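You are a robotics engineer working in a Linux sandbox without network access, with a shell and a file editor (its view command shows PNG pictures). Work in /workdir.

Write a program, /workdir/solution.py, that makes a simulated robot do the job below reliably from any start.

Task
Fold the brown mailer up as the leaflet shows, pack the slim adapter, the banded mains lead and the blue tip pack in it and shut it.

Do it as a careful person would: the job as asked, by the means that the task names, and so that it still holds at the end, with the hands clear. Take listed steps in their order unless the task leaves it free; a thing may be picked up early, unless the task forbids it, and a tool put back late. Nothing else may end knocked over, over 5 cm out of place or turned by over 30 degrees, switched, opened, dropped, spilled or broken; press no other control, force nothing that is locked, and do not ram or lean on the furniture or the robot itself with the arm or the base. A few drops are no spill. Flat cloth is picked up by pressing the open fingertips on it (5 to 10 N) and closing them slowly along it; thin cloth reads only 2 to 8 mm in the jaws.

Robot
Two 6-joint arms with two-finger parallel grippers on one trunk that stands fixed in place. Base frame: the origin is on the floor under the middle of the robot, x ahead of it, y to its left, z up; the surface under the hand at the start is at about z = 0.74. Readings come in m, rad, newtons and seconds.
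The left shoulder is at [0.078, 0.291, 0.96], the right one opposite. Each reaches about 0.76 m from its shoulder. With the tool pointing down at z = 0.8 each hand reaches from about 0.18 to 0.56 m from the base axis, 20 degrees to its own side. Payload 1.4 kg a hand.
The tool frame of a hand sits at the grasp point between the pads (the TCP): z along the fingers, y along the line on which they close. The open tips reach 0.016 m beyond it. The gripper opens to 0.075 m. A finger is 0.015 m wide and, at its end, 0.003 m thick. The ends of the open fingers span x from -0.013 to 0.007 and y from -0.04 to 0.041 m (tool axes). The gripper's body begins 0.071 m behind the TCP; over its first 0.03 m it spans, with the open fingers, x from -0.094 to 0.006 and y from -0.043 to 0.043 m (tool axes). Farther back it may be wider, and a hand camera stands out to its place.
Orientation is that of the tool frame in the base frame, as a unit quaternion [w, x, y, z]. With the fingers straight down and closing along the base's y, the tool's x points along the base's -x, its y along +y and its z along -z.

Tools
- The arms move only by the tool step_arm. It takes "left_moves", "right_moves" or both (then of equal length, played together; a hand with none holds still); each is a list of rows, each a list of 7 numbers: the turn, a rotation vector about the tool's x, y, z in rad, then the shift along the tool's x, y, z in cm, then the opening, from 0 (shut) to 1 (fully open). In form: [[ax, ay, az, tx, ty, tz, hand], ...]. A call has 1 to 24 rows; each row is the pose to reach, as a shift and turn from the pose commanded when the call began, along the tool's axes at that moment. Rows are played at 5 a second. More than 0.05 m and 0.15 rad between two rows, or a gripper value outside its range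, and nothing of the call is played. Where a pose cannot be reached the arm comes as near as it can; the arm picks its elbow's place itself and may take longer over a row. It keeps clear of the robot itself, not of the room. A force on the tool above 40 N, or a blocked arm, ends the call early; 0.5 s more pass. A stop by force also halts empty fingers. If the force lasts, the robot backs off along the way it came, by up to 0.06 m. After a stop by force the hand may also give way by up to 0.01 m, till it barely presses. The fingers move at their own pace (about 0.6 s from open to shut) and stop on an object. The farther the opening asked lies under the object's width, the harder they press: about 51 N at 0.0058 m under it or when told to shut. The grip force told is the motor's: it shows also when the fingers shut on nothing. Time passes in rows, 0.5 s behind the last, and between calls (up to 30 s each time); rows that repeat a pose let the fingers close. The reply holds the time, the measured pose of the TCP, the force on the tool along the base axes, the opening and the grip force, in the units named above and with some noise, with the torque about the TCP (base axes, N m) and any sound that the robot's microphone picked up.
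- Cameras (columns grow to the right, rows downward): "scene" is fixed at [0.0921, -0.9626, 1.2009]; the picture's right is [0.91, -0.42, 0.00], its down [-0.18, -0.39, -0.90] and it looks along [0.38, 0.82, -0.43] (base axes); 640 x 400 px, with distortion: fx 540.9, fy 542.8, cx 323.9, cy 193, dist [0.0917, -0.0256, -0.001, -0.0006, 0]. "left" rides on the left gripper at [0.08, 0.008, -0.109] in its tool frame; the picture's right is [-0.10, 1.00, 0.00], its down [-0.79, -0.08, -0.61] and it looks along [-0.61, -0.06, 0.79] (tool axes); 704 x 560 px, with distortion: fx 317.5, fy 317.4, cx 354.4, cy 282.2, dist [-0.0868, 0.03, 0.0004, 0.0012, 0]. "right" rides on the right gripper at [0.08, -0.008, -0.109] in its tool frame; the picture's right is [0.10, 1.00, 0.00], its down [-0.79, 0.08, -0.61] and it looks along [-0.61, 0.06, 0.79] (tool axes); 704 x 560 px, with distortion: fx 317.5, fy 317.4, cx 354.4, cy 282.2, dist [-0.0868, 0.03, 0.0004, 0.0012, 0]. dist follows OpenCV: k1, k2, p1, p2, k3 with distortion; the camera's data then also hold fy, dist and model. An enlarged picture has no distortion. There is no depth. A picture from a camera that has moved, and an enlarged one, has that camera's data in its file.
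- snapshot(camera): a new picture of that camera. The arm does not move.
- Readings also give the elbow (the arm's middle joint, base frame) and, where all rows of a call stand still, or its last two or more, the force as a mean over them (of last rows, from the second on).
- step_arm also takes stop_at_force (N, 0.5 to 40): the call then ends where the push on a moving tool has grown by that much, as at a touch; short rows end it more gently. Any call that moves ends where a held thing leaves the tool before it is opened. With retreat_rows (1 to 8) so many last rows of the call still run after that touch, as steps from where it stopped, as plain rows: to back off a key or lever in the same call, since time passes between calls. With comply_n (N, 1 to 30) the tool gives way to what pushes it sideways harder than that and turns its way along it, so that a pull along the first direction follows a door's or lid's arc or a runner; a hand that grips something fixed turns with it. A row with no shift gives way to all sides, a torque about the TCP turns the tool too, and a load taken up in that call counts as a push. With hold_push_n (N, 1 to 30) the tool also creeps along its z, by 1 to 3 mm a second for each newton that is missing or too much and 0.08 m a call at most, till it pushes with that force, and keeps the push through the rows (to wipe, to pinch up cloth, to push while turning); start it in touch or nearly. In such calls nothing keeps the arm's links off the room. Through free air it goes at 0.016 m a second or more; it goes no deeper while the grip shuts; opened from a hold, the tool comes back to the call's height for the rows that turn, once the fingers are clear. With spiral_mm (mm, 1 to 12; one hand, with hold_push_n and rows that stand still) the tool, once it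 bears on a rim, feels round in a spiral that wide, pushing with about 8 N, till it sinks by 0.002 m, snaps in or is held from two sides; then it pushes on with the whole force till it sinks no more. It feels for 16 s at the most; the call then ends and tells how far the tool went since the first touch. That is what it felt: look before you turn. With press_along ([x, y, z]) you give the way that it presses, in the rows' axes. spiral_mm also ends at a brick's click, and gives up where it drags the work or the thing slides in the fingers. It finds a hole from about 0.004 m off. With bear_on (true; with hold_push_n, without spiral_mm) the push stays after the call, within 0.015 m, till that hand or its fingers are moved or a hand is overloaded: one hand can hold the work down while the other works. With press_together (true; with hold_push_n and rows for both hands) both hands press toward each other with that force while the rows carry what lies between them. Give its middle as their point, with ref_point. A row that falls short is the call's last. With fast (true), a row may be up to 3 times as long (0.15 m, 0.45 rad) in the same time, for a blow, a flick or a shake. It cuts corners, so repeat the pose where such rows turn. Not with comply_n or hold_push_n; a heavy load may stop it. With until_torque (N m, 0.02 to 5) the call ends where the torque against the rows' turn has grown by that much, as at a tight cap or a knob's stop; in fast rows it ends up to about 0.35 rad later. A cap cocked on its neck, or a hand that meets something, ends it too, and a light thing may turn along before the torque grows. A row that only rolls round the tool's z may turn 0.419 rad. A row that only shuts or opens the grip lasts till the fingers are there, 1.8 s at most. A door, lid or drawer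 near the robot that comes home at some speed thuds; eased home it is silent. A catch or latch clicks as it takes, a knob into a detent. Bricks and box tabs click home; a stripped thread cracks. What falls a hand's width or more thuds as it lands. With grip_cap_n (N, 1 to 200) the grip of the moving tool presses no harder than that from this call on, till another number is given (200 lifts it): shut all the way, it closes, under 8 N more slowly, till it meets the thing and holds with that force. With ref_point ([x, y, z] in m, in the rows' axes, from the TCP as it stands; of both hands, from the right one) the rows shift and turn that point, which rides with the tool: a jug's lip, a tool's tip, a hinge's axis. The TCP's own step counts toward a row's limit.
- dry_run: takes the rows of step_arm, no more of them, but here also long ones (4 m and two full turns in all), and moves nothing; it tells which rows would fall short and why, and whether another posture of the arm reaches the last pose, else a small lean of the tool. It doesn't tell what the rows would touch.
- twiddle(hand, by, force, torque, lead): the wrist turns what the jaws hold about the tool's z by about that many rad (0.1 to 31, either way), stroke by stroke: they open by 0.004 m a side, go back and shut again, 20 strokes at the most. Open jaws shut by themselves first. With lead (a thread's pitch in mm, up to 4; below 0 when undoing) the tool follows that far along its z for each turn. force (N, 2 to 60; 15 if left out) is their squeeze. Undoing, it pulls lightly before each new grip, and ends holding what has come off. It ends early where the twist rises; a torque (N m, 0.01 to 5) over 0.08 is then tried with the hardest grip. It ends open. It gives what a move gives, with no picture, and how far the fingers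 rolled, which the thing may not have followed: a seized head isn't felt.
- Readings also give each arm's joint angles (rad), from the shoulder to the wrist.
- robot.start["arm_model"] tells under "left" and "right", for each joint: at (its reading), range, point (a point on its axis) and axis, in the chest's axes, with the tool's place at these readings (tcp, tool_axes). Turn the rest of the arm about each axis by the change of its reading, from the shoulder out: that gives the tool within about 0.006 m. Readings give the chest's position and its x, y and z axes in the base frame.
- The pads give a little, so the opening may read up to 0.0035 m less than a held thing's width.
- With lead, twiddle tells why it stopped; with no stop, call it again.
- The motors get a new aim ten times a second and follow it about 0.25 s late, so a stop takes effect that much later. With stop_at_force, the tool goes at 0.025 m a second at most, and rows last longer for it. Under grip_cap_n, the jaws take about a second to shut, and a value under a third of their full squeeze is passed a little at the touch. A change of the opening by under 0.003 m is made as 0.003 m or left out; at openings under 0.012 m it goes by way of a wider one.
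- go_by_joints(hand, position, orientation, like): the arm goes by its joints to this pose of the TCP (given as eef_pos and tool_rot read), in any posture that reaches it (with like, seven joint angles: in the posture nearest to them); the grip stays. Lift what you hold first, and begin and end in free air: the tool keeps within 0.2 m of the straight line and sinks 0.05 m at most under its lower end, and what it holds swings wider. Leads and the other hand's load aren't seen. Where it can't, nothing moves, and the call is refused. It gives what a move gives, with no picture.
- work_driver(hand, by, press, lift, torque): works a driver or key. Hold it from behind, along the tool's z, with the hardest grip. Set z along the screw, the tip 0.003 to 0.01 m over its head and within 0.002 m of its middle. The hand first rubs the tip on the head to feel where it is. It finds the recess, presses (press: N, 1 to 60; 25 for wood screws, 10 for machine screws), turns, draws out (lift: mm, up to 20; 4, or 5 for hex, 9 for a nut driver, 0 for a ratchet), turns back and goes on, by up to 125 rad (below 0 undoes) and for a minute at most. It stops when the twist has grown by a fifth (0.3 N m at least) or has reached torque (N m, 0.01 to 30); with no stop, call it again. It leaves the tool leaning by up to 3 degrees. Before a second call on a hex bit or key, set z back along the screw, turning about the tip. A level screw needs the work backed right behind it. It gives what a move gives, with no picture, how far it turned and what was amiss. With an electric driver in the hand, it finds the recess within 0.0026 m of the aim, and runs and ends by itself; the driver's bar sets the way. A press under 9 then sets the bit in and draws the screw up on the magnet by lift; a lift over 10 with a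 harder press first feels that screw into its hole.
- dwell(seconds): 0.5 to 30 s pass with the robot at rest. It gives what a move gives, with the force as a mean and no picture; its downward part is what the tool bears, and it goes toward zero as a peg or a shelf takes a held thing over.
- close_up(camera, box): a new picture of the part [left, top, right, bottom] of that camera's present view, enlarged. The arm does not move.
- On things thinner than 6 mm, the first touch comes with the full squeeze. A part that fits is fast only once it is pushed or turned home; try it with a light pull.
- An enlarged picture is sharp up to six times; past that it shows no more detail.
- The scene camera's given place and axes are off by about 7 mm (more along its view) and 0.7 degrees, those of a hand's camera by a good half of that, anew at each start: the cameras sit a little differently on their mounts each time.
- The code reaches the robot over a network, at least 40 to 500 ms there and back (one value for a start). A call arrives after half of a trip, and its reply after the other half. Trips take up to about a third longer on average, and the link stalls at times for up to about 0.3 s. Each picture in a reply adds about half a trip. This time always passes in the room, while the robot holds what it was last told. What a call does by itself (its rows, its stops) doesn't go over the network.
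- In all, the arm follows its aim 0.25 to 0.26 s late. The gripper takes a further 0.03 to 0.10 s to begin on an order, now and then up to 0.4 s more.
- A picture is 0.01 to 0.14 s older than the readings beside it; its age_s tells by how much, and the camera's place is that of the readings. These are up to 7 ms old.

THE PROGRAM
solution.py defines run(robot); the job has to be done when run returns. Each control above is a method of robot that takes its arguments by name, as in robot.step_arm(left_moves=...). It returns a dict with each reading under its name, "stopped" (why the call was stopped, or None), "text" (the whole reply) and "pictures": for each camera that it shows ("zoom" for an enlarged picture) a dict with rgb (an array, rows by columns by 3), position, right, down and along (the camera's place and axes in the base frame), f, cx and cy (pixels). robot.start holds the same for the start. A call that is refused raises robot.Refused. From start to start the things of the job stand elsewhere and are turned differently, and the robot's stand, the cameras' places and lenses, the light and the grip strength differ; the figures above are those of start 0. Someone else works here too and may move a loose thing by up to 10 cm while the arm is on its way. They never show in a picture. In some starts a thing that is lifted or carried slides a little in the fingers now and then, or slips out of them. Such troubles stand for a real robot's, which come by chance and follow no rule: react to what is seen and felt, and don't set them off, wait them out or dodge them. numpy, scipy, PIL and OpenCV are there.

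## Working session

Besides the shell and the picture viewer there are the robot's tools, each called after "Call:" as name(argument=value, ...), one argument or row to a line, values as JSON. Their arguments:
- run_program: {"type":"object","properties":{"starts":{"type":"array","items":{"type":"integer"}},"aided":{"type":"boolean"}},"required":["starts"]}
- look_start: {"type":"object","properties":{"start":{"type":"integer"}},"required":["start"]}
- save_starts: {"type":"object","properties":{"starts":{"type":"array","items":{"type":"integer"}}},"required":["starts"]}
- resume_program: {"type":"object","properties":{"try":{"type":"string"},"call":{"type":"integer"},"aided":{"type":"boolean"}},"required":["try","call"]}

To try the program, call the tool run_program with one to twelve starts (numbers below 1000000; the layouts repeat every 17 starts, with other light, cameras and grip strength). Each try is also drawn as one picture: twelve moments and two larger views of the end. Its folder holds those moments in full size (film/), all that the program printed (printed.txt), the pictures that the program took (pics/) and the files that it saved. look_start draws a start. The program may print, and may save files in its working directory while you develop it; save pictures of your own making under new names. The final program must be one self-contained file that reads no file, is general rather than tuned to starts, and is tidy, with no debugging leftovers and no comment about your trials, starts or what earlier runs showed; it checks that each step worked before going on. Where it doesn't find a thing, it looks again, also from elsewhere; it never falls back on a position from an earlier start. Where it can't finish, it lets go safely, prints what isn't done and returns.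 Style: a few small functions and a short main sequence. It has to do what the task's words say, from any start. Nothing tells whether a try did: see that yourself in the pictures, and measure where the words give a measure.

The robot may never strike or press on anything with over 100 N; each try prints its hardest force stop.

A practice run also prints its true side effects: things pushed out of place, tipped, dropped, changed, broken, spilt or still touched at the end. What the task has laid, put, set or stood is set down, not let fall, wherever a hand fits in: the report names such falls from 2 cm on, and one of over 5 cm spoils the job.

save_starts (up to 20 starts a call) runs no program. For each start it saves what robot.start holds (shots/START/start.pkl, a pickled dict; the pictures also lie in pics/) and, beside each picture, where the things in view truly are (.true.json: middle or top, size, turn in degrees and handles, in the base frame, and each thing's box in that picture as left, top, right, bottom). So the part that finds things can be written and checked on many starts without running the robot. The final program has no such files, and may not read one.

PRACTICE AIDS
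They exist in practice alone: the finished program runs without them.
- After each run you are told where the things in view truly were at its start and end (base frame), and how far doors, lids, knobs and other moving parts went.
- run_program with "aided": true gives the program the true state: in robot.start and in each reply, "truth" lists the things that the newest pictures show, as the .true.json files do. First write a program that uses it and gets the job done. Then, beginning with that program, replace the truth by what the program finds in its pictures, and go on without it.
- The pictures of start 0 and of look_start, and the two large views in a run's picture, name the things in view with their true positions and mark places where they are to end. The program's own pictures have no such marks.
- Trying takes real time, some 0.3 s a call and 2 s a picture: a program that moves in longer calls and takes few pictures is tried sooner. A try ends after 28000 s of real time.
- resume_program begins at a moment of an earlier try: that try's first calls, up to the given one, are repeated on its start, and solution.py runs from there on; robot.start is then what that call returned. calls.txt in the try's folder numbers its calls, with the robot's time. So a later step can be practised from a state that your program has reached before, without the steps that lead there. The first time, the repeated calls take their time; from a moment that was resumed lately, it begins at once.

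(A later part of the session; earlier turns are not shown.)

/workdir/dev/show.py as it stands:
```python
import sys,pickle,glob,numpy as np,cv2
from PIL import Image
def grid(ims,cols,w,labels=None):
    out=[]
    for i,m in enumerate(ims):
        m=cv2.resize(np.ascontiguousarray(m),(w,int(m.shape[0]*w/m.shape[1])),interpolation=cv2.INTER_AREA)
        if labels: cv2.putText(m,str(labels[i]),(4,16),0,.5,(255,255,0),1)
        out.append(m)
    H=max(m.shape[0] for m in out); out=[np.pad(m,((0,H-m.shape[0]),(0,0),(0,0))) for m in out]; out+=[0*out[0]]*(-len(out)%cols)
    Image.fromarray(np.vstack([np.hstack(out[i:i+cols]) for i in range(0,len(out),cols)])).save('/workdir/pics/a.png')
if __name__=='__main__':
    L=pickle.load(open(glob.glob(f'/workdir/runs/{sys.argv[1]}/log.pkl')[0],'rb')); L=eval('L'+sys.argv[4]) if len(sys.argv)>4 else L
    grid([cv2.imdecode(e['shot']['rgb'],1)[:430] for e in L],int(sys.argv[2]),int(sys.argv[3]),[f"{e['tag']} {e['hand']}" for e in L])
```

```bash
cd /workdir; cat src/h_fold.py
```

```text
# ---------------------------------------------------------------- folding

def rest(*hands, shift=(0, 0, 0)):
    """Lift the open hands clear of the mailer, to where their cameras see all of it."""
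    poses = [hand.at(180, -45, 200, aim(-85, 8, 6), within=frame(shift) @ hand.cell.station) for hand in hands]
    move(*(hand.to(pose, grip=OPEN, push=0) for hand, pose in zip(hands, poses)), pace=BRISK)


def press(hand, x, y, tool, force):
    """Hold the card down with shut fingers."""
    hand.go(hand.at(x, y, 22, tool), pace=BRISK, hold=0)
    hand.go(hand.at(x, y, 1, tool), pace=6, hold=0)
    hand.go(push=-force * Z, least=3, hold=0)


def lift(hand, height):
    hand.go(push=0, relax=True, least=2, hold=0)
    hand.go(frame(height * Z) @ hand.goal(), hold=0)


def brace(helper, hold, push, share=.7):
    """The holding hand's leg: it takes up what the other hand pushes sideways."""
    return helper.to(push=hold + share * np.array([push[0], -push[1], 0, 0, 0, 0]))


def feel_table(hand, pose):
    """Touch the table under this pose; gives the shift that lets the fingertip skim over it."""
    hand.go(frame(15 * Z) @ pose, hold=0)
    hand.go(frame(-6 * Z) @ pose, pace=7)
    return frame(((hand.pose() - pose)[2, 3] + 3) * Z)


def prise(hand, edge, inward, tool, rise, weight=16, squeeze=5.5, ahead=0):
    """Give a flat panel its first bend: pinch its edge off the table and roll over the fingertip that stands on it."""
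    inward = np.array([*inward, 0.])
    finger = FINGER * np.sign(tool[:, 1] @ inward)
    x, y = edge + (OPEN - 6 - 3 * hand.cell.attempt) * inward[:2]

    def stand(z, tilt):
        return hand.at(x, y, z, turn(np.cross(Z, inward), tilt) @ tool, finger)

    force = ahead * inward - weight * Z
    hand.go(stand(50, -3), stand(22, -3), grip=OPEN, pace=BRISK, hold=0)
    hand.go(stand(0, -3), pace=6)
    hand.go(push=np.r_[force, np.cross(finger * tool[:, 1], force)], least=3, hold=0)
    hand.go(stand(0, -2), grip=0, squeeze=squeeze, least=4, hold=2)
    finger *= .85
    hand.go(stand(0, rise), pace=(20, 3.4))
    hand.go(grip=OPEN, push=0, least=2, hold=0)
    hand.go(stand(25, rise), stand(70, 0), pace=BRISK, hold=0)


def prise_flap(hand):
    prise(hand, (244.3, 0), (-1, 0), aim(-90, 0, 10), 40)


def prise_back_ear(hand):
    prise(hand, (160, 90), (-1, 0), aim(-90, 0, 26), 34)


def prise_front(hand):
    prise(hand, (60, -132), (0, 1), aim(0, 8, 0), 33, weight=20, squeeze=8.5, ahead=3)


def sweep(hand, hinge, outward, tool, finger, upto, force, hold, radius=50, stride=15, inward=2.5, slide=45):
    """Swing a panel up round its hinge with a fingertip under it, pushing harder wherever it stalls."""
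    outward, angle = np.array(outward, float), None
    for _ in range(20):
        tip, before = hand.where(finger), angle
        out, up = (tip[:2] - hinge) @ outward, tip[2] - 1.5
        angle, reach = np.degrees(np.arctan2(up, out)), np.hypot(out, up)
        if angle > upto - 4:
            return
        if before is not None and angle < before + .6 * stride:
            force += 1
        pull, reach = (inward, reach) if angle < slide else (0, max(radius, reach - 4))
        cos, sin = polar(min(angle + stride, upto))
        push = np.r_[-outward * (force * sin + pull * cos), force * cos - pull * sin]
        move(hand.to(hand.at(*(hinge + outward * reach * cos), 1.5 + reach * sin, tool, finger), push=push),
             brace(hand.other, hold, push), pace=12)
    raise Trouble('a panel would not swing up')


def raise_front(hand):
    """Swing the front wall up by its edge or, if a finger fits under it, right over; it springs back part way."""
    helper, holder = hand.other, aim(-90, 25, 0)
    out, up = polar(hand.cell.mailer.angles['front'], 68)
    low = up < 28
    tool = aim(0, 22, 8 if low else 15)

    def under(out, z):
        return hand.at(42, -64 - out, z, tool, FINGER)

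    move(hand.to(under(out + 8, up + 50), grip=OPEN), helper.to(helper.at(45, 20, 80, holder), grip=0),
         squeeze=200, pace=BRISK, hold=0)
    press(helper, 35, 17, holder, 22)
    hold = helper.order.push
    skim = feel_table(hand, under(out + 8, 0)) if low else frame((up - 22) * Z)
    hand.go(skim @ under(out + 8, 0), pace=12, hold=0)
    hand.go(skim @ under(out - 6, 0), push=3 * Y, pace=8)
    if low:
        sweep(hand, (42, -64), (0, -1), tool, FINGER, 85, 4, hold, inward=3.5, slide=60)
    else:
        sweep(hand, (42, -64), (0, -1), tool, FINGER, 125, 4, hold, slide=0)
        for angle, push in (148, (0, 3, -8)), (160, (0, 1, -14)), (170, (0, 0, -17)):
            move(hand.to(under(*polar(angle, 54)), push=push), helper.to(push=hold), pace=8, hold=2)
        hand.go(under(*polar(150, 52)), under(*polar(120, 52)), push=0, hold=0)
    move(hand.to(under(2, 55), under(25, 60), under(45, 62), under(50, 110), push=0), helper.to(push=hold), hold=0)
    lift(helper, 100)


def fold_front_ear(hand):
    """Sweep a front ear round until it lies against the front wall and pinch it there; it springs back square."""
    helper, holder = hand.other, aim(-90, 12, 3)

    def behind(x, y, z, grip):
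        return hand.at(x, y, z, aim(0, 28, 10), -grip / 2)

    move(hand.to(behind(140, -112, 95, 0), behind(140, -112, 24, 0), grip=0),
         helper.to(helper.at(40, -45, 100, holder), helper.at(40, -50, 20, holder), grip=0), pace=BRISK, hold=0)
    press(helper, 40, -55.5, holder, 18)
    for x, y, grip in (140, -85, 0), (142, -62, 30), (132, -38, 60), (106, -24, 75), (85, -26, 75), (68, -36, 75):
        hand.go(behind(x, y, 24, grip), grip=grip, pace=12)
        if hand.where(-grip / 2)[0] > x + 25:
            raise Trouble('a front ear jammed')
    hand.go(hand.at(62, -48, 26, aim(0, 28, 0), -FINGER / 2), grip=FINGER, hold=2)
    hand.go(hand.at(62, -63, 26, aim(0, 28, 0)), grip=0, squeeze=15, hold=3)
    hand.go(grip=45, hold=2)
    hand.go(behind(72, -34, 24, OPEN), behind(88, -26, 24, OPEN), behind(118, -26, 24, OPEN), grip=OPEN, hold=0)
    hand.go(behind(135, -26, 100, OPEN), pace=BRISK, hold=0)
    lift(helper, 100)


def right_front(hand):
    """Push the front wall upright, so that its ears lie flat on the floor."""
    helper, tool, holder = hand.other, aim(0, 25, 15), aim(-90, 25, 0)
    move(hand.to(hand.at(70, -100, 110, tool), hand.at(60, -100, 50, tool), grip=0),
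         helper.to(helper.at(45, 0, 100, holder), grip=0), pace=BRISK, hold=0)
    press(helper, 35, -10, holder, 22)
    hand.go(hand.at(60, -66, 50, tool), push=2.5 * Y, pace=8, hold=2)
    hand.go(hand.at(60, -90, 50, tool), hand.at(80, -90, 120, tool), push=0, pace=12, hold=0)
    lift(helper, 100)


def fold_back_ear(hand):
    """Fold a back ear over while the back wall still lies flat; it springs back to upright."""
    helper, tool, holder = hand.other, aim(-80, 35, 33), aim(-90, 20, 10)

    def beside(x, z):
        return hand.at(x, 88, z, tool)

    move(hand.to(beside(168, 100), beside(168, 60), grip=0),
         helper.to(helper.at(60, 40, 120, holder), helper.at(30, 98, 60, holder), grip=0),
         squeeze=200, pace=BRISK, hold=0)
    press(helper, 30, 98, holder, 16)
    hold = helper.order.push
    skim = feel_table(hand, beside(171, 0))
    hand.go(*(skim @ beside(x, 0) for x in (170, 165, 152)), push=-X, pace=8)
    sweep(hand, (100, 88), (1, 0), tool, 0, 150, 2, hold, radius=42, stride=22, inward=1, slide=30)
    move(hand.to(beside(58, 13), push=-3 * Z), helper.to(push=hold), pace=10)
    hand.go(beside(70, 35), beside(100, 45), beside(115, 45), beside(125, 100), push=0)
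    lift(helper, 100)


def raise_back(hand):
    """Lift the back wall by one ear and then the other; this hand stays on, holding the wall up and the floor down."""
    helper, start = hand.other, hand.cell.mailer.angles['back']
    midway = 45 if start < 35 else start

    def ear(who, wall, lean, y=102, z=38, inward=0):
        along, up = polar(wall)
        return who.at(99, 64 + (y - 64) * along - z * up, 1.5 + (y - 64) * up + z * along, aim(-90, inward, lean))

    if start < midway:
        move(helper.to(ear(helper, start, start + 14, z=85), grip=41),
             hand.to(hand.at(120, 10, 110, aim(-90, 10, 5)), grip=41), pace=BRISK, hold=0)
        helper.go(ear(helper, start, start + 8), pace=12)
        helper.go(grip=0, squeeze=200, hold=4)
        helper.go(push=-5 * Z, least=2, hold=0)
        helper.go(*(ear(helper, wall, wall + 8) for wall in np.linspace(start, midway, 4)[1:]),
                  push=(0, 0, -6, 280), pace=(20, 4))
    hand.go(ear(hand, midway, midway - 45, 110 + (midway - 45) / 2, 78), grip=41, pace=BRISK, hold=0)
    hand.go(ear(hand, midway, midway - 46), pace=12)
    hand.go(grip=0, squeeze=200, hold=4)
    move(helper.to(push=0), hand.to(push=(0, 0, -6, 280)), least=2, hold=0)
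    if start < midway:
        helper.go(grip=FINGER, hold=2)
        helper.go(ear(helper, 45, 50, z=80), helper.at(150, -10, 120, aim(-90, 20, 25)), pace=BRISK, hold=0)
    hand.go(*(ear(hand, wall, wall - 46) for wall in np.linspace(midway, 90, 4)[1:]),
            push=(0, 0, -8, 280), pace=(20, 4))
    hand.go(ear(hand, 90, 44, inward=-2), push=(0, 0, -20, 100), least=3)


def hold_wall(hand):
    """Hold the mailer down by a side wall that is already locked."""
    hand.go(hand.at(102, -10, 95, aim(-90, 0, 40)), grip=FINGER, pace=BRISK)
    hand.go(hand.at(100, 20, 36, aim(-90, 0, 44)), pace=12)
    hand.go(grip=0, squeeze=200, hold=3)
    hand.go(push=(0, 0, -18, 100), least=3)


def astride(hand, panel, x, y, slant, angles):
    """The pose that holds a panel at this point of the flat blank, the fingers lying along it at a slant."""
    along = np.array([*-polar(slant)[::-1], 0])
    pose = panel_poses(angles)[panel]
    return hand.at(*carry(pose, (x, y, CARD / 2)), pose[:3, :3] @ np.stack([np.cross(Z, along), Z, along], 1))


def crease_flap(hand):
    """Take a side flap right up to its middle creases, swing it up and fold the nearer of them well over."""
    def under(x, z):
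        return hand.at(x, -25, z, aim(-90, 55, 10), -12)

    def flap(wall, top, x=171):
        return astride(hand, 'right wall top', x, -25, 106, {'right outer wall': wall, 'right wall top': top})

    hand.go(under(200, 110), under(262, 50), grip=24, pace=BRISK, hold=0)
    hand.go(under(258, 15), under(252, 7), pace=12)
    hand.go(under(230, 8), pace=8)
    hand.go(under(218, 46), push=(-.5, 0, 1.5), pace=12)
    hand.go(flap(24, 12), push=(-2, 0, 0), pace=12)
    hand.go(grip=0, squeeze=25, hold=4)
    if hand.width < 1:
        raise Trouble('a side flap was missed')
    for wall, top in (50, 5), (80, 5):
        hand.go(flap(wall, top), push=(0, 0, -2, 0, -200))
    for wall, top in (60, 40), (45, 67), (28, 92):
        hand.go(flap(wall, top), push=(2, 0, -4, 0, -200))
    hand.go(flap(42, 58), push=0, hold=0)
    hand.go(grip=24, hold=2)
    hand.go(flap(42, 58, 262), pace=BRISK, hold=0)


def roll_wall(hand):
    """Fork a creased side flap over the ears and down, and squeeze its two walls together."""
    helper, hold = hand.other, hand.other.order.push

    def fork(x, z, lean, grip):
        return hand.at(x, -12, z, turn(Y, lean) @ aim(-90, 0, 22), -grip / 2)

    hand.go(fork(225, 110, 40, 60), fork(215, 45, 55, 60), grip=60, pace=BRISK, hold=0)
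    for x, z, lean, grip, inward, down in ((175, 45, 55, 60, 0, 0), (140, 48, 55, 60, 1.5, 0), (120, 50, 55, 60, 2, 0),
                                           (106, 50, 55, 60, 3, 0), (105, 50, 40, 58, 2, 2), (105, 48, 25, 54, 2, 3),
                                           (105, 42, 10, 48, 1, 4), (105, 32, 2, 36, 1, 3), (105, 24, 0, 24, 0, 2)):
        push = np.array([-inward, 0, -down])
        move(hand.to(fork(x, z, lean, grip), grip=grip, push=push), brace(helper, hold, push, 1),
             ramp=True, squeeze=200, pace=(12, 5))
    hand.go(fork(100, 20, 0, 0), grip=0, least=2, hold=4)


def click_wall(hand):
    """Tip the rolled wall inward, so that its tabs drop into their slots, and let go of it."""
    hand.go(push=-8 * Z, grip=0, squeeze=20, least=2, hold=0)
    for lean in 8, 15:
        hand.go(hand.at(100 + polar(lean, 25)[1], -12, 19, aim(-90, -lean, 24)), hold=2)
    hand.go(hand.at(100, -12, 22, aim(-90, 0, 24)), push=0, least=2, hold=0)
    hand.go(grip=FINGER, hold=2)
    hand.go(hand.at(100, -12, 100, aim(-90, 0, 24)), pace=BRISK, hold=0)


def fold_side(hand):
    """Roll a side flap into a wall and lock it, while the other hand holds the mailer."""
    helper, cell = hand.other, hand.cell
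    if cell.mailer.angles[f'{helper.name} outer wall'] > 80:
        hold_wall(helper)
    else:
        if cell.mailer.angles['front'] < 80:
            right_front(hand)
            look(cell)
        raise_back(helper)
    look(cell, {'back': 90}, [hand])
    if cell.mailer.angles['back'] < 82:
        raise Trouble('the back wall is not upright')
    if cell.mailer.angles[f'{hand.name} wall top'] < 20:
        crease_flap(hand)
    roll_wall(hand)
    click_wall(hand)
    helper.go(push=0, least=2, hold=0)
    helper.go(grip=FINGER, hold=2)
    helper.go(helper.at(105, 0, 95, aim(-90, 5, 40)), pace=BRISK, hold=0)
```

```bash
cd /workdir; cat src/d_vision.py src/e_things.py src/e_track.py
```

```text
# ---------------------------------------------------------------- pictures

CELL = 4.                                   # mm a cell of the table's map
MAP_X, MAP_Y = np.arange(100, 780, CELL), np.arange(-660, 680, CELL)
FINGER_HULL = [(x, y, z) for z, back, wedge in ((17, 4, -7), (-37, 15, -50), (-60, 24, -97))
               for x in (7, wedge) for y in (0, back)]


class Picture:
    """A hand camera's picture, with the joint readings at which it was taken."""

    def __init__(self, hand, shot):
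        self.hand, self.joints, self.width, self.shot = hand, hand.joints(), hand.width, shot
        colour = cv2.GaussianBlur(shot['rgb'].astype(np.float32), (0, 0), .8) + 1
        self.grey = colour.mean(2)
        self.warm = (colour[..., 0] - colour[..., 2]) / (colour[..., 0] + colour[..., 2])
        self.green = colour[..., 1] / self.grey - 1
        self.clear = self.unhidden()

    def camera(self, errors=None):
        return self.hand.pose(self.joints, errors) @ self.hand.mount(errors)

    def project(self, points, camera):
        x, y, depth = np.moveaxis(carry(inv(camera), points), -1, 0)
        x, y = (np.clip(a / np.maximum(depth, 1), -3, 3) for a in (x, y))
        (k1, k2, p1, p2, k3), r2, shot = self.shot['dist'], x * x + y * y, self.shot
        stretch = 1 + r2 * (k1 + r2 * (k2 + r2 * k3))
        return np.stack([shot['f'] * (x * stretch + 2 * p1 * x * y + p2 * (r2 + 2 * x * x)) + shot['cx'],
                         shot['fy'] * (y * stretch + 2 * p2 * x * y + p1 * (r2 + 2 * y * y)) + shot['cy']], -1)

    def unhidden(self):
        """1 where the hand's own fingers and body are not in the way."""
        clear = np.ones(self.grey.shape, np.uint8)
        for sign in 1, -1:
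            hull = self.project((np.array(FINGER_HULL) + self.width / 2 * Y) * (1, sign, 1) - TIP[:3, 3], self.hand.mount())
            cv2.fillConvexPoly(clear, cv2.convexHull(hull.astype(np.int32)), 0)
        clear[int(.7 * len(clear)):] = 0
        return cv2.erode(clear, np.ones((13, 13), np.uint8), borderValue=0).astype(np.float32)

    def from_above(self, image, height, xs=MAP_X, ys=MAP_Y):
        """An image of this camera, laid on a level plane at this height over the table."""
        grid = np.stack(np.broadcast_arrays(xs[:, None], ys, TABLE + height), -1)
        return sample(image, self.project(grid, self.camera()))

    def brownness(self):
        """1 on card and 0 on the grey table, whatever the light."""
        return np.clip((self.warm - .04) / .16, 0, 1) * (np.abs(self.green) < .09)


def sample(image, pixels):
    return cv2.remap(image, pixels.astype(np.float32), None, cv2.INTER_LINEAR)


def snapshot(hand):
    return Picture(hand, hand.cell.call('snapshot', camera=hand.name)['pictures'][hand.name])


def best_match(evidence, stencil, yaws):
    """Where on the map a stencil fits best, and turned how: its score and its pose."""
    found, half = [], len(stencil) // 2
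    for yaw in yaws:
        rotation = turn(Z, yaw)[:2, :2]
        turned = cv2.warpAffine(stencil, np.c_[rotation, half - rotation @ (half, half)], stencil.shape[:2],
                                flags=cv2.WARP_INVERSE_MAP + cv2.INTER_LINEAR)
        score = np.atleast_3d(cv2.filter2D(evidence, -1, turned, borderType=cv2.BORDER_CONSTANT)).sum(2)
        i, j = np.unravel_index(score.argmax(), score.shape)
        found.append((score[i, j], MAP_X[i], MAP_Y[j], yaw))
    score, *place = max(found)
    return score, on_table(*place)


def sum_within(image, shapes):
    """The sum of an image within the convex hulls of these sets of pixels."""
    mask = np.zeros(image.shape, np.uint8)
    for pixels in shapes:
        cv2.fillConvexPoly(mask, cv2.convexHull(np.round(8 * pixels).astype(np.int32)), 1, shift=3)
    return cv2.mean(image, mask)[0] * cv2.countNonZero(mask)


def climb(score, x, steps, halvings):
    """Go uphill from x, one coordinate at a time, with ever smaller steps."""
    best = score(x)
    for _ in range(halvings + 1):
        before = -np.inf
        while best > before:
            before = best
            for step in np.r_[np.diag(steps), -np.diag(steps)]:
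                if (found := score(x + step)) > best:
                    x, best = x + step, found
        steps = steps / 2
    return x


# ---------------------------------------------------------------- finding the mailer

Sighting = namedtuple('Sighting', 'picture camera weight')   # a camera's pose in the flat blank's frame
TIP_CORNERS = (6.5, -39, 2), (6.5, 39, 2)
ERROR_SIZES = np.repeat([10, .012, .05, .05, 4, .006], 3)


def rim(panel, spacing=5):
    """Points round a panel, and the directions that lead out of it there."""
    points, outward = [], []
    for a, b in zip(panel.corners, np.roll(panel.corners, -1, 0)):
        count = int(norm(b - a) / spacing) + 1
        points += [(*(a + (b - a) * (k + .5) / count), CARD / 2) for k in range(count)]
        outward += [np.cross((*(b - a) / norm(b - a), 0), Z)] * count
    return np.array(points), np.array(outward)


RIMS = {name: rim(panel) for name, panel in PANELS.items()}
RIM_POINTS, RIM_OUTWARD = (np.vstack(part) for part in zip(*RIMS.values()))
RIM_PANEL = np.repeat(np.arange(len(RIMS)), [len(points) for points, _ in RIMS.values()])


def blank_stencil():
    """The flat blank on the map's grid: 1 inside it and -1 in a belt round it."""
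    half = int(360 / CELL)
    inside = np.zeros((2 * half + 1,) * 2, np.float32)
    for panel in PANELS.values():
        cv2.fillPoly(inside, [np.round(np.array(panel.corners)[:, ::-1] / CELL + half).astype(np.int32)], 1)
    return 2 * inside - cv2.dilate(inside, np.ones((17, 17), np.uint8))


def find_blank(pictures):
    """The flat blank's rough pose."""
    evidence = sum(p.from_above((2 * p.brownness() - 1) * p.clear, CARD) for p in pictures)
    return best_match(np.clip(evidence, -2, 2), blank_stencil(), range(0, 360, 4))[1]


def folded(points, panels, angles):
    """Where points of the flat blank, on the panels with these numbers, lie in the mailer's frame."""
    poses = panel_poses(angles)
    poses = np.array([poses[name] for name in PANELS])[panels]
    return np.einsum('nij,nj->ni', poses[:, :3, :3], points) + poses[:, :3, 3]


def outline(picture, camera, angles):
    """The rim points that lie on the mailer's outline in a picture: points, panels, pixels and outward directions."""
    def pixels(offset):
        return picture.project(folded(RIM_POINTS + offset, RIM_PANEL, angles), camera)

    middle, faces = pixels(0), (pixels(-CARD / 2 * Z), pixels(CARD / 2 * Z))
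    along = pixels(np.cross(Z, RIM_OUTWARD)) - middle
    normal = along[:, ::-1] * (1, -1) / (norm(along, axis=1)[:, None] + 1e-9)
    normal *= np.sign(np.sum(normal * (pixels(RIM_OUTWARD) - middle), 1))[:, None]
    upper = np.sum(normal * (faces[1] - middle), 1)[:, None] > 0
    covered = np.zeros_like(picture.grey)
    for number in range(len(PANELS)):
        hull = cv2.convexHull(np.vstack([face[RIM_PANEL == number] for face in faces]).astype(np.float32))
        cv2.fillConvexPoly(covered, np.round(hull).astype(np.int32), 1)
    edge = np.where(upper, faces[1], faces[0])
    beyond = edge[:, None] + normal[:, None] * np.array([[2.5], [4]])
    keep = (sample(covered, beyond).max(1) < .3) & (sample(picture.clear, beyond).min(1) > .9)
    points = RIM_POINTS + np.where(upper, 1, -1) * CARD / 2 * Z
    return points[keep], RIM_PANEL[keep], edge[keep], normal[keep]


def edges_seen(picture, camera, angles, reach):
    """The outline's points for which an end of the card is seen within `reach` pixels, with the pixels where it is."""
    points, panels, edge, normal = outline(picture, camera, angles)
    if not len(points):
        return points, panels, edge, normal
    steps = np.arange(-reach - 1.5, reach + 2, .5)
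    lines = edge[:, None] + normal[:, None] * steps[:, None]
    brown, clear = sample(picture.brownness(), lines), sample(picture.clear, lines)
    fall = (brown[:, :-6] - brown[:, 6:]) * (clear[:, 3:-3] > .9)
    near = np.abs(np.arange(fall.shape[1]) - fall.argmax(1)[:, None]) <= 4
    weight = np.clip(fall, 1e-6, 1) ** 2 * near
    seen = edge + normal * (weight @ steps[3:-3] / weight.sum(1))[:, None]
    keep = fall.max(1) > .4
    return points[keep], panels[keep], seen[keep], normal[keep]


def sight_blank(picture, blank, reaches):
    """Fit the camera to the flat blank's outline; None if too little of it is found."""
    camera = inv(blank) @ picture.camera()
    for reach in reaches:
        points, _, seen, normal = edges_seen(picture, camera, {}, reach)

        def misses(x):
            return np.r_[np.sum((picture.project(points, camera @ nudge(x)) - seen) * normal, 1), x[:3] / 50, 5 * x[3:]]

        fit = least_squares(misses, np.zeros(6), loss='cauchy', f_scale=max(.5, reach / 6), x_scale=[10] * 3 + [.03] * 3)
        camera = camera @ nudge(fit.x)
    if np.sum(np.abs(fit.fun) < 1.2) < max(80, .7 * len(outline(picture, camera, {})[0])):
        return None
    scatter = 4 * inv(fit.jac.T @ fit.jac) + np.diag([.4] * 3 + [.0015] * 3) ** 2
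    return Sighting(picture, camera, np.linalg.cholesky(inv(scatter)).T)


def fingertips(pictures):
    """The pixels of the two open fingertips, which are dark in all of a hand's pictures."""
    grey, first, tips = np.max([p.grey for p in pictures], 0), pictures[0], []
    for u, v in first.project(TIP_CORNERS, first.hand.mount()):
        us, vs = np.arange(u - 40, u + 40, .25), np.arange(v - 30, v + 40, .25)
        patch = sample(grey, np.stack(np.meshgrid(us, vs), -1))
        parts, _ = ndimage.label(patch < (np.percentile(patch, 4) + np.percentile(patch, 60)) / 2)
        rows, columns = np.nonzero(parts == np.bincount(parts[-1])[1:].argmax() + 1)
        tips.append((us[columns[rows < rows.min() + 10]].mean(), vs[rows.min()]))
    return np.array(tips)


def calibrate(cell, rounds):
    """Fit the arms' and cameras' errors to rounds of sightings, in each of which the blank lay still.

    Sets the mailer's pose to that of the last round and returns that round's typical misfit, 1 being normal.
    """
    pictures = {hand: [s.picture for sightings in rounds for s in sightings if s.picture.hand is hand]
                for hand in cell.hands}
    if not all(pictures.values()):
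        raise Trouble('a hand did not see the blank')
    tips = {hand: fingertips(pictures[hand]) for hand in cell.hands}
    guesses = [sightings[0].picture.camera() @ inv(sightings[0].camera) for sightings in rounds]

    def unpack(x):
        blanks = [on_table(*(guess[:2, 3] + 10 * shift[:2]), heading(guess) + shift[2])
                  for guess, shift in zip(guesses, x[36:].reshape(-1, 3))]
        return dict(zip(cell.hands, x[:36].reshape(2, 18) * ERROR_SIZES)), blanks

    def misses(x):
        errors, blanks = unpack(x)
        parts = [x[:36]]
        parts += [(pictures[h][0].project(TIP_CORNERS, h.mount(errors[h])) - tips[h]).ravel() / .4 for h in cell.hands]
        for blank, sightings in zip(blanks, rounds):
            for picture, camera, weight in sightings:
                miss = inv(blank @ camera) @ picture.camera(errors[picture.hand])
                parts.append(weight @ np.r_[miss[:3, 3], unspin(miss[:3, :3])])
        return np.concatenate(parts)

    start = np.r_[cell.left.errors / ERROR_SIZES, cell.right.errors / ERROR_SIZES, np.zeros(3 * len(rounds))]
    fit = least_squares(misses, start, loss='soft_l1', f_scale=3, max_nfev=12)
    errors, blanks = unpack(fit.x)
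    for hand in cell.hands:
        hand.errors = errors[hand]
        for picture in pictures[hand]:
            picture.clear = picture.unhidden()
    cell.mailer.pose = blanks[-1]
    return np.sqrt(np.mean(fit.fun[-6 * len(rounds[-1]):] ** 2))


def sight_all(pictures, blank, reaches=(40, 25, 15, 8, 4, 3)):
    return list(filter(None, (sight_blank(picture, blank, reaches) for picture in pictures)))


# ---------------------------------------------------------------- finding the things and free room

Thing = namedtuple('Thing', 'name size bevel patch berth')   # patch: its white part; berth: its place in the mailer
ADAPTER = Thing('slim adapter', (104, 48, 26), 3, (56, 35), (-46, 2))
LEAD = Thing('banded mains lead', (100, 32, 18), 13, (42, 32), (5, 2))
PACK = Thing('blue tip pack', (55, 40, 18), 0, (0, 0), (50, -15))
THINGS = ADAPTER, LEAD, PACK


def against_table(picture):
    """A picture's brightness and warmth as compared with those of the bare table."""
    clear, grey, warm = (picture.from_above(image, 0, np.arange(260, 600, 8.), np.arange(-500, 560, 8.))
                         for image in (picture.clear, picture.grey, picture.warm))
    plain = (clear > .9) & (np.abs(warm + .02) < .09) & (grey > 80)
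    if not plain.any():
        return picture.grey / 150, picture.warm
    return picture.grey / np.median(grey[plain]), picture.warm - np.median(warm[plain])


def bare_table(pictures):
    """The map's cells that most pictures show as bare table."""
    votes = 0
    for p in pictures:
        light, warm = against_table(p)
        plain = (np.abs(warm) < .07) & (np.abs(p.green) < .05) & (light > .55) & (light < 1.27)
        votes += p.from_above((2 * plain - 1) * p.clear, 0)
    return votes > 0


def thing_evidence(picture, thing):
    """Two images, between -1 and 1: of the thing's own colour and of white."""
    light, warm = against_table(picture)
    if thing is not PACK:
        body = np.minimum((.54 - light - 7 * np.clip(warm + .025, -.06, 0)) / .08, (.22 - np.abs(warm + .1)) / .03)
    else:
        body = np.maximum((-warm * np.maximum(light, .7) - .16) / .06, -1. * (light < 1.25))
    white = np.minimum((light - 1.1) / .1, (.1 - warm) / .03)
    return [(np.clip(image, -1, 1) * picture.clear).astype(np.float32) for image in (body, white)]


def thing_stencil(thing, step):
    """What those two images, seen from above, should show round the thing's middle; a perfect match scores 1."""
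    half = int(thing.size[0] / step)
    along, across = np.abs(np.mgrid[-half:half + 1, -half:half + 1]) * 2 * step

    def within(length, width, *_):
        return np.clip((length - along) / step / 2 + .5, 0, 1) * np.clip((width - across) / step / 2 + .5, 0, 1)

    body, patch = within(*thing.size), within(*thing.patch) * any(thing.patch)
    dark, belt = body - patch, within(*np.add(thing.size, 36)) - body
    belt /= belt.sum()
    stencil = np.dstack([dark / dark.sum() - belt, patch / dark.sum() - belt * patch.max() / 2])
    return cv2.GaussianBlur((stencil / np.abs(stencil).sum()).astype(np.float32), (0, 0), 2.5 / step)


def cover(pose, corners, xs=MAP_X, ys=MAP_Y):
    """The map's cells under a polygon."""
    cells = (carry(pose, np.pad(corners, ((0, 0), (0, 1))))[:, :2] - (xs[0], ys[0])) / (xs[1] - xs[0])
    return cv2.fillPoly(np.zeros((len(xs), len(ys)), np.uint8), [np.round(cells[:, ::-1]).astype(np.int32)], 1) > 0


def oblong(length, width):
    return np.array([(1, 1), (-1, 1), (-1, -1), (1, -1)]) * (length, width) / 2


def footprint(thing, margin):
    return oblong(*np.add(thing.size[:2], 2 * margin))


def guess_thing(cell, pictures, thing):
    """The pose on the map that looks most like the thing."""
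    evidence, seen = 0, 0
    for p in pictures:
        body, white = thing_evidence(p, thing)
        evidence += np.dstack([p.from_above(body, thing.size[2] / 2), p.from_above(white, thing.size[2])])
        seen += p.from_above(p.clear, thing.size[2] / 2)
    evidence /= np.maximum(seen, 1)[..., None]
    for other, place in cell.places.items():
        if {thing, other} == {ADAPTER, LEAD}:
            evidence[cover(place, footprint(other, 4))] = -1
    return best_match(evidence, thing_stencil(thing, CELL), range(0, 180, 6))[1]


def in_sight(picture, place):
    """1 where a picture can show what lies at this place: in the mailer, that is through its opening."""
    mailer = picture.hand.cell.mailer
    if not mailer.holds(place):
        return picture.clear
    opening = carry(mailer.pose, np.c_[oblong(190, 124), np.full(4, WALL)])
    pixels = picture.project(opening, picture.camera()).astype(np.int32)
    return picture.clear * cv2.fillConvexPoly(np.zeros_like(picture.clear), pixels, 1)


def fit_thing(pictures, thing, guess):
    """The pose near the guess at which the thing's shape fits the pictures; None if they don't show it there."""
    cameras, clears = [p.camera() for p in pictures], [in_sight(p, guess) for p in pictures]
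    bodies = [thing_evidence(p, thing)[0] * clear for p, clear in zip(pictures, clears)]
    shape = np.vstack([oblong(*thing.size[:2] - thing.bevel * cut) for cut in 2 * np.eye(2)])
    belt, top = footprint(thing, 12), thing.size[2]
    foot = .8 * top * pictures[0].hand.cell.mailer.holds(guess)      # in the mailer its sides mirror the card
    patch = oblong(*thing.patch), (top / 2, top) if thing is LEAD else (top,)

    def under(images, pose, corners, heights=(foot, top)):
        block = carry(pose, [(x, y, z) for x, y in corners for z in heights])
        return sum(sum_within(image, [p.project(block, camera)]) for p, camera, image in zip(pictures, cameras, images))

    def moved(x):
        return guess @ frame((*x[:2], 0), turn(Z, x[2]))

    def likeness(x):
        return under(bodies, moved(x), shape) - 1.5 * under(bodies, moved(x), *patch)

    pose = moved(climb(likeness, np.zeros(3), np.array([8, 8, 8]), 4))
    white, inside, around = (np.array([under(images, pose, *part) for images in (bodies, clears)])
                             for part in (patch, [shape], [belt]))
    white, inside, around = (dark / (seen + 50) for dark, seen in (white, inside - white, around - inside))
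    return pose if inside > .2 and inside - around > 1 and (white < inside - .5 or thing is PACK) else None


def find_thing(cell, pictures, thing):
    return fit_thing(pictures, thing, guess_thing(cell, pictures, thing))


def agree(a, b, shift, degrees):
    """Whether two poses on the table are alike, but for a half turn."""
    step = inv(a) @ b
    return norm(step[:2, 3]) < shift and abs((heading(step) + 90) % 180 - 90) < degrees


# ---------------------------------------------------------------- following the mailer

SLABS = [np.array([(x, y, z) for x, y in panel.corners for z in (0, CARD)]) for panel in PANELS.values()]
SLAB_POINTS, SLAB_PANEL = np.vstack(SLABS), np.repeat(np.arange(len(SLABS)), [len(slab) for slab in SLABS])
SLAB_ENDS = np.cumsum([len(slab) for slab in SLABS])[:-1]


def card_evidence(picture):
    """1 on card, -1 beside it, and 0 on what is dark enough to be a hand."""
    brown = picture.brownness()
    return (picture.clear * (brown - (1 - brown) * (against_table(picture)[0] > .5))).astype(np.float32)


def edge_evidence(picture):
    """Near 1 along the card's cut edges."""
    shade = np.log(picture.grey)
    slope = np.hypot(cv2.Sobel(shade, -1, 1, 0), cv2.Sobel(shade, -1, 0, 1))
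    return cv2.GaussianBlur(np.minimum(slope / .5, 1) * picture.clear, (0, 0), 1.5)


class View:
    """A picture, ready to be compared with shapes that the mailer may have."""

    def __init__(self, picture):
        self.picture, self.camera = picture, picture.camera()
        self.card, self.edges = card_evidence(picture), edge_evidence(picture)

    def within(self, image, corners):
        return sum_within(image, np.split(self.picture.project(corners, self.camera), SLAB_ENDS))

    def along(self, points):
        return sample(self.edges, self.picture.project(points, self.camera)[None]).sum()


def fit_mailer(pictures, pose, angles, loose):
    """The pose and the loose creases' angles that fit the pictures best; None if they don't show the mailer."""
    views = [View(picture) for picture in pictures]
    rims = np.isin(RIM_PANEL, [list(PANELS).index(name) for name in loose])
    points, panels = np.r_[SLAB_POINTS, RIM_POINTS[rims]], np.r_[SLAB_PANEL, RIM_PANEL[rims]]
    expected = np.array([angles[name] for name in loose])

    def state(x):
        return pose @ frame((*x[:2], 0), turn(Z, x[2])), {**angles, **dict(zip(loose, x[3:]))}

    def shape(x):
        place, folds = state(x)
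        return np.split(carry(place, folded(points, panels, folds)), [len(SLAB_POINTS)])

    def likeness(x):
        corners, edges = shape(x)
        return (sum(view.within(view.card, corners) + 20 * view.along(edges) for view in views)
                - 3 * np.abs(x[3:] - expected).sum())

    x = np.r_[climb(lambda shift: likeness(np.r_[shift, expected]), np.zeros(3), np.array([16, 16, 8]), 2), expected]
    for i in [*range(3, len(x))] * 2:
        x = max((np.r_[x[:i], angle, x[i + 1:]] for angle in (x[i], *range(0, 125, 5))), key=likeness)
    x = climb(likeness, x, np.r_[4, 4, 2, np.full(len(loose), 4)], 3)
    card, seen = np.sum([[view.within(image, shape(x)[0]) for image in (view.card, abs(view.card))] for view in views], 0)
    return state(x) if card > .7 * seen > 5000 else None


def look(cell, expected=(), hands=()):
    """Rest the hands and see where the mailer stands, and how far the creases are folded that should now be so."""
    mailer, hands = cell.mailer, hands or cell.hands
    expected = dict(expected, front=dict(expected).get('front', mailer.angles['front']))
    for shift in (0, 0, 0), (0, 0, 45), (30, 0, 20):
        rest(*hands, shift=shift)
        found = fit_mailer([snapshot(hand) for hand in hands], mailer.pose, {**mailer.angles, **expected}, list(expected))
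        for hand in hands:
            hand.anchor()
        if found:
            mailer.pose, mailer.angles = found
            return
    raise Trouble('the mailer was lost from sight')
```

```bash
cd /workdir; cat dev/harness.py dev/h_truth.py dev/mk.py dev/off.py dev/mv.py; ls runs* 2>/dev/null | tail -20; ls
```

```text
# ================= dev harness (never part of the final program)
import pickle,time,traceback,sys
np.set_printoptions(precision=1,suppress=True,linewidth=200)
class D: log=[]; tag=''; calls=0; truth={}; G=np.eye(4); states={}; moves=[]; t0=time.time()
_call=Cell.call
def call(self,control,**k):
    r=_call(self,control,**k); D.calls+=1
    for t in r.get('truth') or []: D.truth['brown mailer tuck flap' if 'tuck' in t['name'] else t['name']]=t
    D.fresh=r.get('truth')
    if r.get('stopped'): D.notes.append(f"STOP {D.calls} {r['stopped'][15:70]}")
    if 'heard' in r.get('text',''): D.notes.append(str(D.calls)+r['text'][r['text'].index('heard')+6:][:40].split('\n')[0])
    if 'out of reach' in r.get('text',''): print('  SHORT',D.tag,D.calls,r['text'][r['text'].index('out of reach')-11:][:170].split('\n')[0])
    if control=='step_arm': D.moves.append((D.tag,D.calls,r['t'],{h.name:dict(where=h.where(),width=h.width,force=r[h.name+'_contact_force']) for h in self.hands if h.name+'_moves' in k},true_angles(),xyyaw(inv(self.mailer.pose)@D.G@true_pose()) if 'brown mailer' in D.truth else 0,D.truth.get('brown mailer',{}).get('tilt')))
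    return r
Cell.call=call
_snapshot=snapshot
def snapshot(hand):
    p=_snapshot(hand); c=hand.cell
    D.log.append(dict(tag=D.tag,call=D.calls,hand=hand.name,shot=dict(p.shot,rgb=cv2.imencode('.png',p.shot['rgb'],[cv2.IMWRITE_PNG_COMPRESSION,1])[1]),q=p.joints,width=p.width,truth=D.fresh,errors=hand.errors.copy(),mount=hand.given_mount,pose=c.mailer.pose.copy(),angles=dict(c.mailer.angles),G=D.G,places={t.name:v for t,v in c.places.items()}))
    return p
_move=move
def move(*legs,**k):
    _move(*legs,**k); m=D.moves[-1][3]
    for l in legs:
        h=l.hand
        if h.name in m: m[h.name].update(miss=(inv(h.cell.mailer.pose)@h.pose()-inv(h.cell.mailer.pose)@h.goal())[:3,3]*(-h.side,1,1),dq=h.joints()-h.order.goal,travel=h.order.travel,push=h.order.push,how=k,rot=np.degrees(inv(h.cell.mailer.pose)[:3,:3]@unspin(h.pose()[:3,:3]@h.goal()[:3,:3].T))*(1,-h.side,-h.side))
def xyyaw(T): return np.r_[T[:2,3],heading(T)]
def true_pose():
    m=D.truth['brown mailer']; yaw=m['yaw']; a,b=(D.truth.get(f'brown mailer {s} outer wall') for s in('left','right'))
    if a and b:
        d=np.subtract(b['pivot'],a['pivot']); y=np.degrees(np.arctan2(d[1],d[0])); yaw=np.clip(y,yaw-.5,yaw+.5)
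    return on_table(*(1000*np.array(m['centre'][:2])),yaw)
NAMES={n:'brown mailer '+{'front':'front wall','back':'back wall','tuck':'tuck flap'}.get(n,n.replace('wing','lid wing')) for n in list(PANELS)[1:]}
def true_angles(): return {n:D.truth[v]['now'] for n,v in NAMES.items() if v in D.truth}
def short(n): return ''.join(w[0] for w in n.split())+('g' if 'wing' in n else '')
def fmt(A,ref): return ' '.join(f'{short(n)}{v:.0f}' for n,v in A.items() if abs(v-ref.get(n,0))>2.5)
def save_state(c,i):
    D.states[i]=dict(call=D.calls,hands={h.name:{k:(tuple(v) if k=='order' else v) for k,v in vars(h).items() if k!='cell'} for h in c.hands},pose=c.mailer.pose,angles=dict(c.mailer.angles),places={t.name:v for t,v in c.places.items()},taken=None if c.taken is None else np.packbits(c.taken),station=c.station,G=D.G,truth=dict(D.truth))
def load_state(robot,S):
    c=_Cell.__new__(_Cell); c.load=None; c.robot,c.reply,c.mailer=robot,robot.start,Mailer(); c.rounds=[]; c.attempt=0
    for n,v in S['hands'].items():
        h=Hand.__new__(Hand); vars(h).update(v,cell=c); h.order=Order(*h.order); setattr(c,n,h)
    c.hands=c.left,c.right; c.mailer.pose,c.mailer.angles=S['pose'],S['angles']; c.places={t:S['places'][t.name] for t in THINGS if t.name in S['places']}
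    c.taken=None if S['taken'] is None else np.unpackbits(S['taken'])[:len(MAP_X)*len(MAP_Y)].reshape(len(MAP_X),-1)>0
    c.station=S['station']; D.G=S['G']; D.calls=S['call']; D.truth=S['truth']; return c
def dump(): pickle.dump(D.log,open('log.pkl','wb')); pickle.dump(D.states,open('states.pkl','wb')); pickle.dump(D.moves,open('moves.pkl','wb'))
class Stop(BaseException): pass
D.step=0; D.depth=0
def unit(f,tag):
    def g(*a,**k):
        if D.depth: return f(*a,**k)
        i=D.step; D.step+=1
        if i<FIRST: return
        save_state(D.cell,i)
        if i>=LAST: raise Stop
        D.tag=f'{i}.{tag(*a)}'; D.depth=1
        try: return f(*a,**k)
        finally: D.depth=0
    return g
def gauge(c):
    if D.truth: D.G=c.mailer.pose@inv(true_pose())
    print('station',I(xyyaw(c.station)[:2]),'at',I(xyyaw(c.mailer.pose)),'gauge',I(xyyaw(c.mailer.pose)-xyyaw(true_pose())) if D.truth else '',[len(r) for r in c.rounds])
I=lambda a:','.join(str(int(round(v))) for v in np.atleast_1d(a))
_sq=square_blank
def square_blank(c): _sq(c); gauge(c)
survey=unit(survey,lambda c:'survey'); square_blank=unit(square_blank,lambda c:'square')
ensure=unit(ensure,lambda f,hands,*a:f.__name__+':'+''.join(h.name[0] for h in hands)); see_to=unit(see_to,lambda c,t,f,d:f.__name__+':'+t.name.split()[-1])
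_rest=rest
def rest(*h,**k):
    if D.depth or FIRST<=2: _rest(*h,**k)
_look=look
def look(c,expected=(),hands=()):
    before,old=dict(c.mailer.angles),c.mailer.pose; n=len(D.log); _look(c,expected,hands); A=c.mailer.angles; d=xyyaw(inv(old)@c.mailer.pose); s=''
    if D.truth:
        T,B=D.G@true_pose(),true_angles(); e=xyyaw(inv(T)@c.mailer.pose)
        for x in D.log[n:]: x['true']=(T,{**A,**B})
        s=(f' ERR {I(e)}' if max(abs(e[0]),abs(e[1]-1.5),3*abs(e[2]))>3.5 else '')+''.join(f' !{short(k)}{v:.0f}' for k,v in B.items() if abs(v-A[k])>(4.5 if k in expected or k=='front' else 7))
    D.notes.append(f"{D.tag.split('.')[0]}"+(f'#{c.attempt}' if c.attempt else '')+' '+' '.join(f'{short(k)}{v:.0f}' for k,v in A.items() if abs(v-before[k])>3 or k in list(expected)[:1])+(f' moved {I(d)}' if max(abs(d[0]),abs(d[1]),3*abs(d[2]))>6 else '')+s+('' if len(D.log)-n<=2 else ' RELOOK'))
D.notes=[]
import builtins
def print(*a):
    if D.notes: builtins.print(' | '.join(D.notes)); D.notes.clear()
    builtins.print(*a)
_set_down=set_down
def set_down(g,place,*way):
    ok=_set_down(g,place,*way); t=D.truth.get(g.thing.name); c=g.hand.cell; off=''
    if t: off=I(xyyaw(inv(place)@c.mailer.pose@inv(true_pose())@on_table(*(1000*np.array(t['centre'][:2])),t['yaw'])))+f" tilt{t['tilt']}"
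    D.notes.append(f"set {g.thing.name.split()[-1]} {D.calls} {I(g[2:])} {'ok' if ok else 'NO'} off {off}"); return ok
_close_in=close_in
def close_in(g):
    was=g.hand.cell.places[g.thing]; ok=_close_in(g); now=g.hand.cell.places.get(g.thing)
    if not ok: D.notes.append(f"close_in failed {g.thing.name.split()[-1]} {D.calls} {I(xyyaw(was))}>{'' if now is None else I(xyyaw(now))}")
    return ok
_drag=drag_blank
def drag_blank(c): D.notes.append('drag '+I(xyyaw(inv(c.mailer.pose)@c.station))); _drag(c)
_cal=calibrate
def calibrate(c,r):
    m=_cal(c,r); D.notes.append(f'cal {m:.1f}'); return m
_Cell=Cell
def Cell(robot): D.cell=_Cell(robot) if STATE is None else load_state(robot,STATE); return D.cell
_run=run
def run(robot):
    try: _run(robot); save_state(D.cell,D.step)
    except Stop: pass
    except Exception: print('FAIL',D.tag,D.calls,[f"{f.name}:{f.lineno}" for f in traceback.extract_tb(sys.exc_info()[2])][2:],repr(sys.exc_info()[1]))
    dump(); print('t',round(D.cell.reply['t']),'calls',D.calls,'real',round(time.time()-D.t0))
"""usage: mk.py HARNESS [first last [run]]  -> solution.py ; 'final' for the plain program"""
import sys,glob,pickle
src=''.join(open(f).read() for f in sorted(glob.glob('/workdir/src/[a-z]_*.py'))); a=sys.argv[1:]
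if a[0]!='final':
    first,last=(int(a[1]),int(a[2])) if len(a)>1 else (0,99); st=None
    if len(a)>3: st=pickle.load(open(glob.glob(f'/workdir/runs/{a[3]}/states.pkl')[0],'rb'))[first]; print('resume at call',st['call'])
    src+=open('/workdir/dev/harness.py').read()+f'FIRST,LAST={first},{last}\nSTATE=pickle.loads({pickle.dumps(st)!r})\n'+open(f'/workdir/dev/h_{a[0]}.py').read()
compile(src,'s','exec'); open('/workdir/solution.py','w').write(src)
"""offline helpers: exec this file to load the program's parts and logged pictures"""
import sys,glob,pickle,time,numpy as np
from show import grid
np.set_printoptions(precision=2,suppress=True,linewidth=200,legacy='1.25')
exec(''.join(open(f).read() for f in sorted(glob.glob('/workdir/src/[a-z]_*.py'))))
class FakeRobot:
    Refused=RuntimeError
    def __init__(s,start): s.start=start
def cell_for(start=0): return Cell(FakeRobot(pickle.load(open('/workdir/shots/0/start.pkl','rb'))))
def rgb_of(e): return e['shot']['rgb'] if e['shot']['rgb'].ndim==3 else cv2.imdecode(e['shot']['rgb'],1)
def pic(c,e):
    h=getattr(c,e['hand']); h.errors,h.given_mount=e['errors'].copy(),e['mount']; c.reply=dict(c.reply,**{h.name+'_gripper_width':e['width']/1000})
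    p=Picture(h,dict(e['shot'],rgb=rgb_of(e))); p.joints=e['q']; p.tag=e['tag']; p.truth=e.get('truth')
    c.mailer.pose,c.mailer.angles=e['pose'].copy(),dict(e['angles']); c.places={t:e['places'][t.name] for t in THINGS if t.name in e['places']}; return p
def load(run): return cell_for(),pickle.load(open(glob.glob(f'/workdir/runs/{run}')[0]+'/log.pkl','rb'))
def xyyaw(T): return np.r_[T[:2,3],heading(T)]
def truth_of(e,name):
    t={t['name']:t for t in e['truth']}.get(name); return None if t is None else on_table(*(1000*np.array(t['centre'][:2])),t['yaw'])
def draw(p,camera,angles,k=2):
    im=cv2.resize(p.shot['rgb'],None,fx=k,fy=k,interpolation=cv2.INTER_CUBIC)
    for u,v in outline(p,camera,angles)[2]: cv2.circle(im,(int(k*u+k/2),int(k*v+k/2)),k,(0,255,0),-1)
    cs,_=cv2.findContours(p.clear.astype(np.uint8),cv2.RETR_LIST,cv2.CHAIN_APPROX_SIMPLE); cv2.drawContours(im,[k*c for c in cs],-1,(255,0,0),1)
    return im[:410*k]
import sys,pickle,glob,numpy as np
I=lambda a:','.join(str(int(round(v))) for v in np.atleast_1d(a))
short=lambda n:''.join(w[0] for w in n.split())+('g' if 'wing' in n else '')
ref={}; box=None; only=sys.argv[-1][1] if sys.argv[-1] in('-l','-r') else None; a=sys.argv[:-1] if only else sys.argv
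for m in pickle.load(open(glob.glob(f'/workdir/runs/{a[1]}/moves.pkl')[0],'rb')):
    ch={n:v for n,v in (m[4] if len(m)>4 else {}).items() if abs(v-ref.get(n,0))>2.5}; ref.update(ch)
    if (int(a[2])<=m[1]<=int(a[3]) if len(a)>3 else m[0].startswith(tuple(a[2].split(',')))):
        b=I(m[5]) if len(m)>5 else ''
        print(m[1],*[f"{h[0]}({I(v['where'])}) e({I(v.get('miss',[]))}) {'r('+I(v['rot'])+') ' if 'rot' in v else ''}w{v['width']:.1f} F({I(v['force'])})" for h,v in m[3].items() if not only or h[0]==only],'' if b==box else f'[{b}]',*[f'{short(n)}{v:.0f}' for n,v in ch.items()]); box=b
083_start7
084_start10
085_start10
086_start10
086_start13
086_start7
087_start7
088_start7
089_start7
090_start7
091_start7
092_start7
093_start7
094_start7
095_start1
095_start10
095_start2
095_start4
095_start6
095_start9
dev
pics
runs
shots
solution.py
src
start0
```

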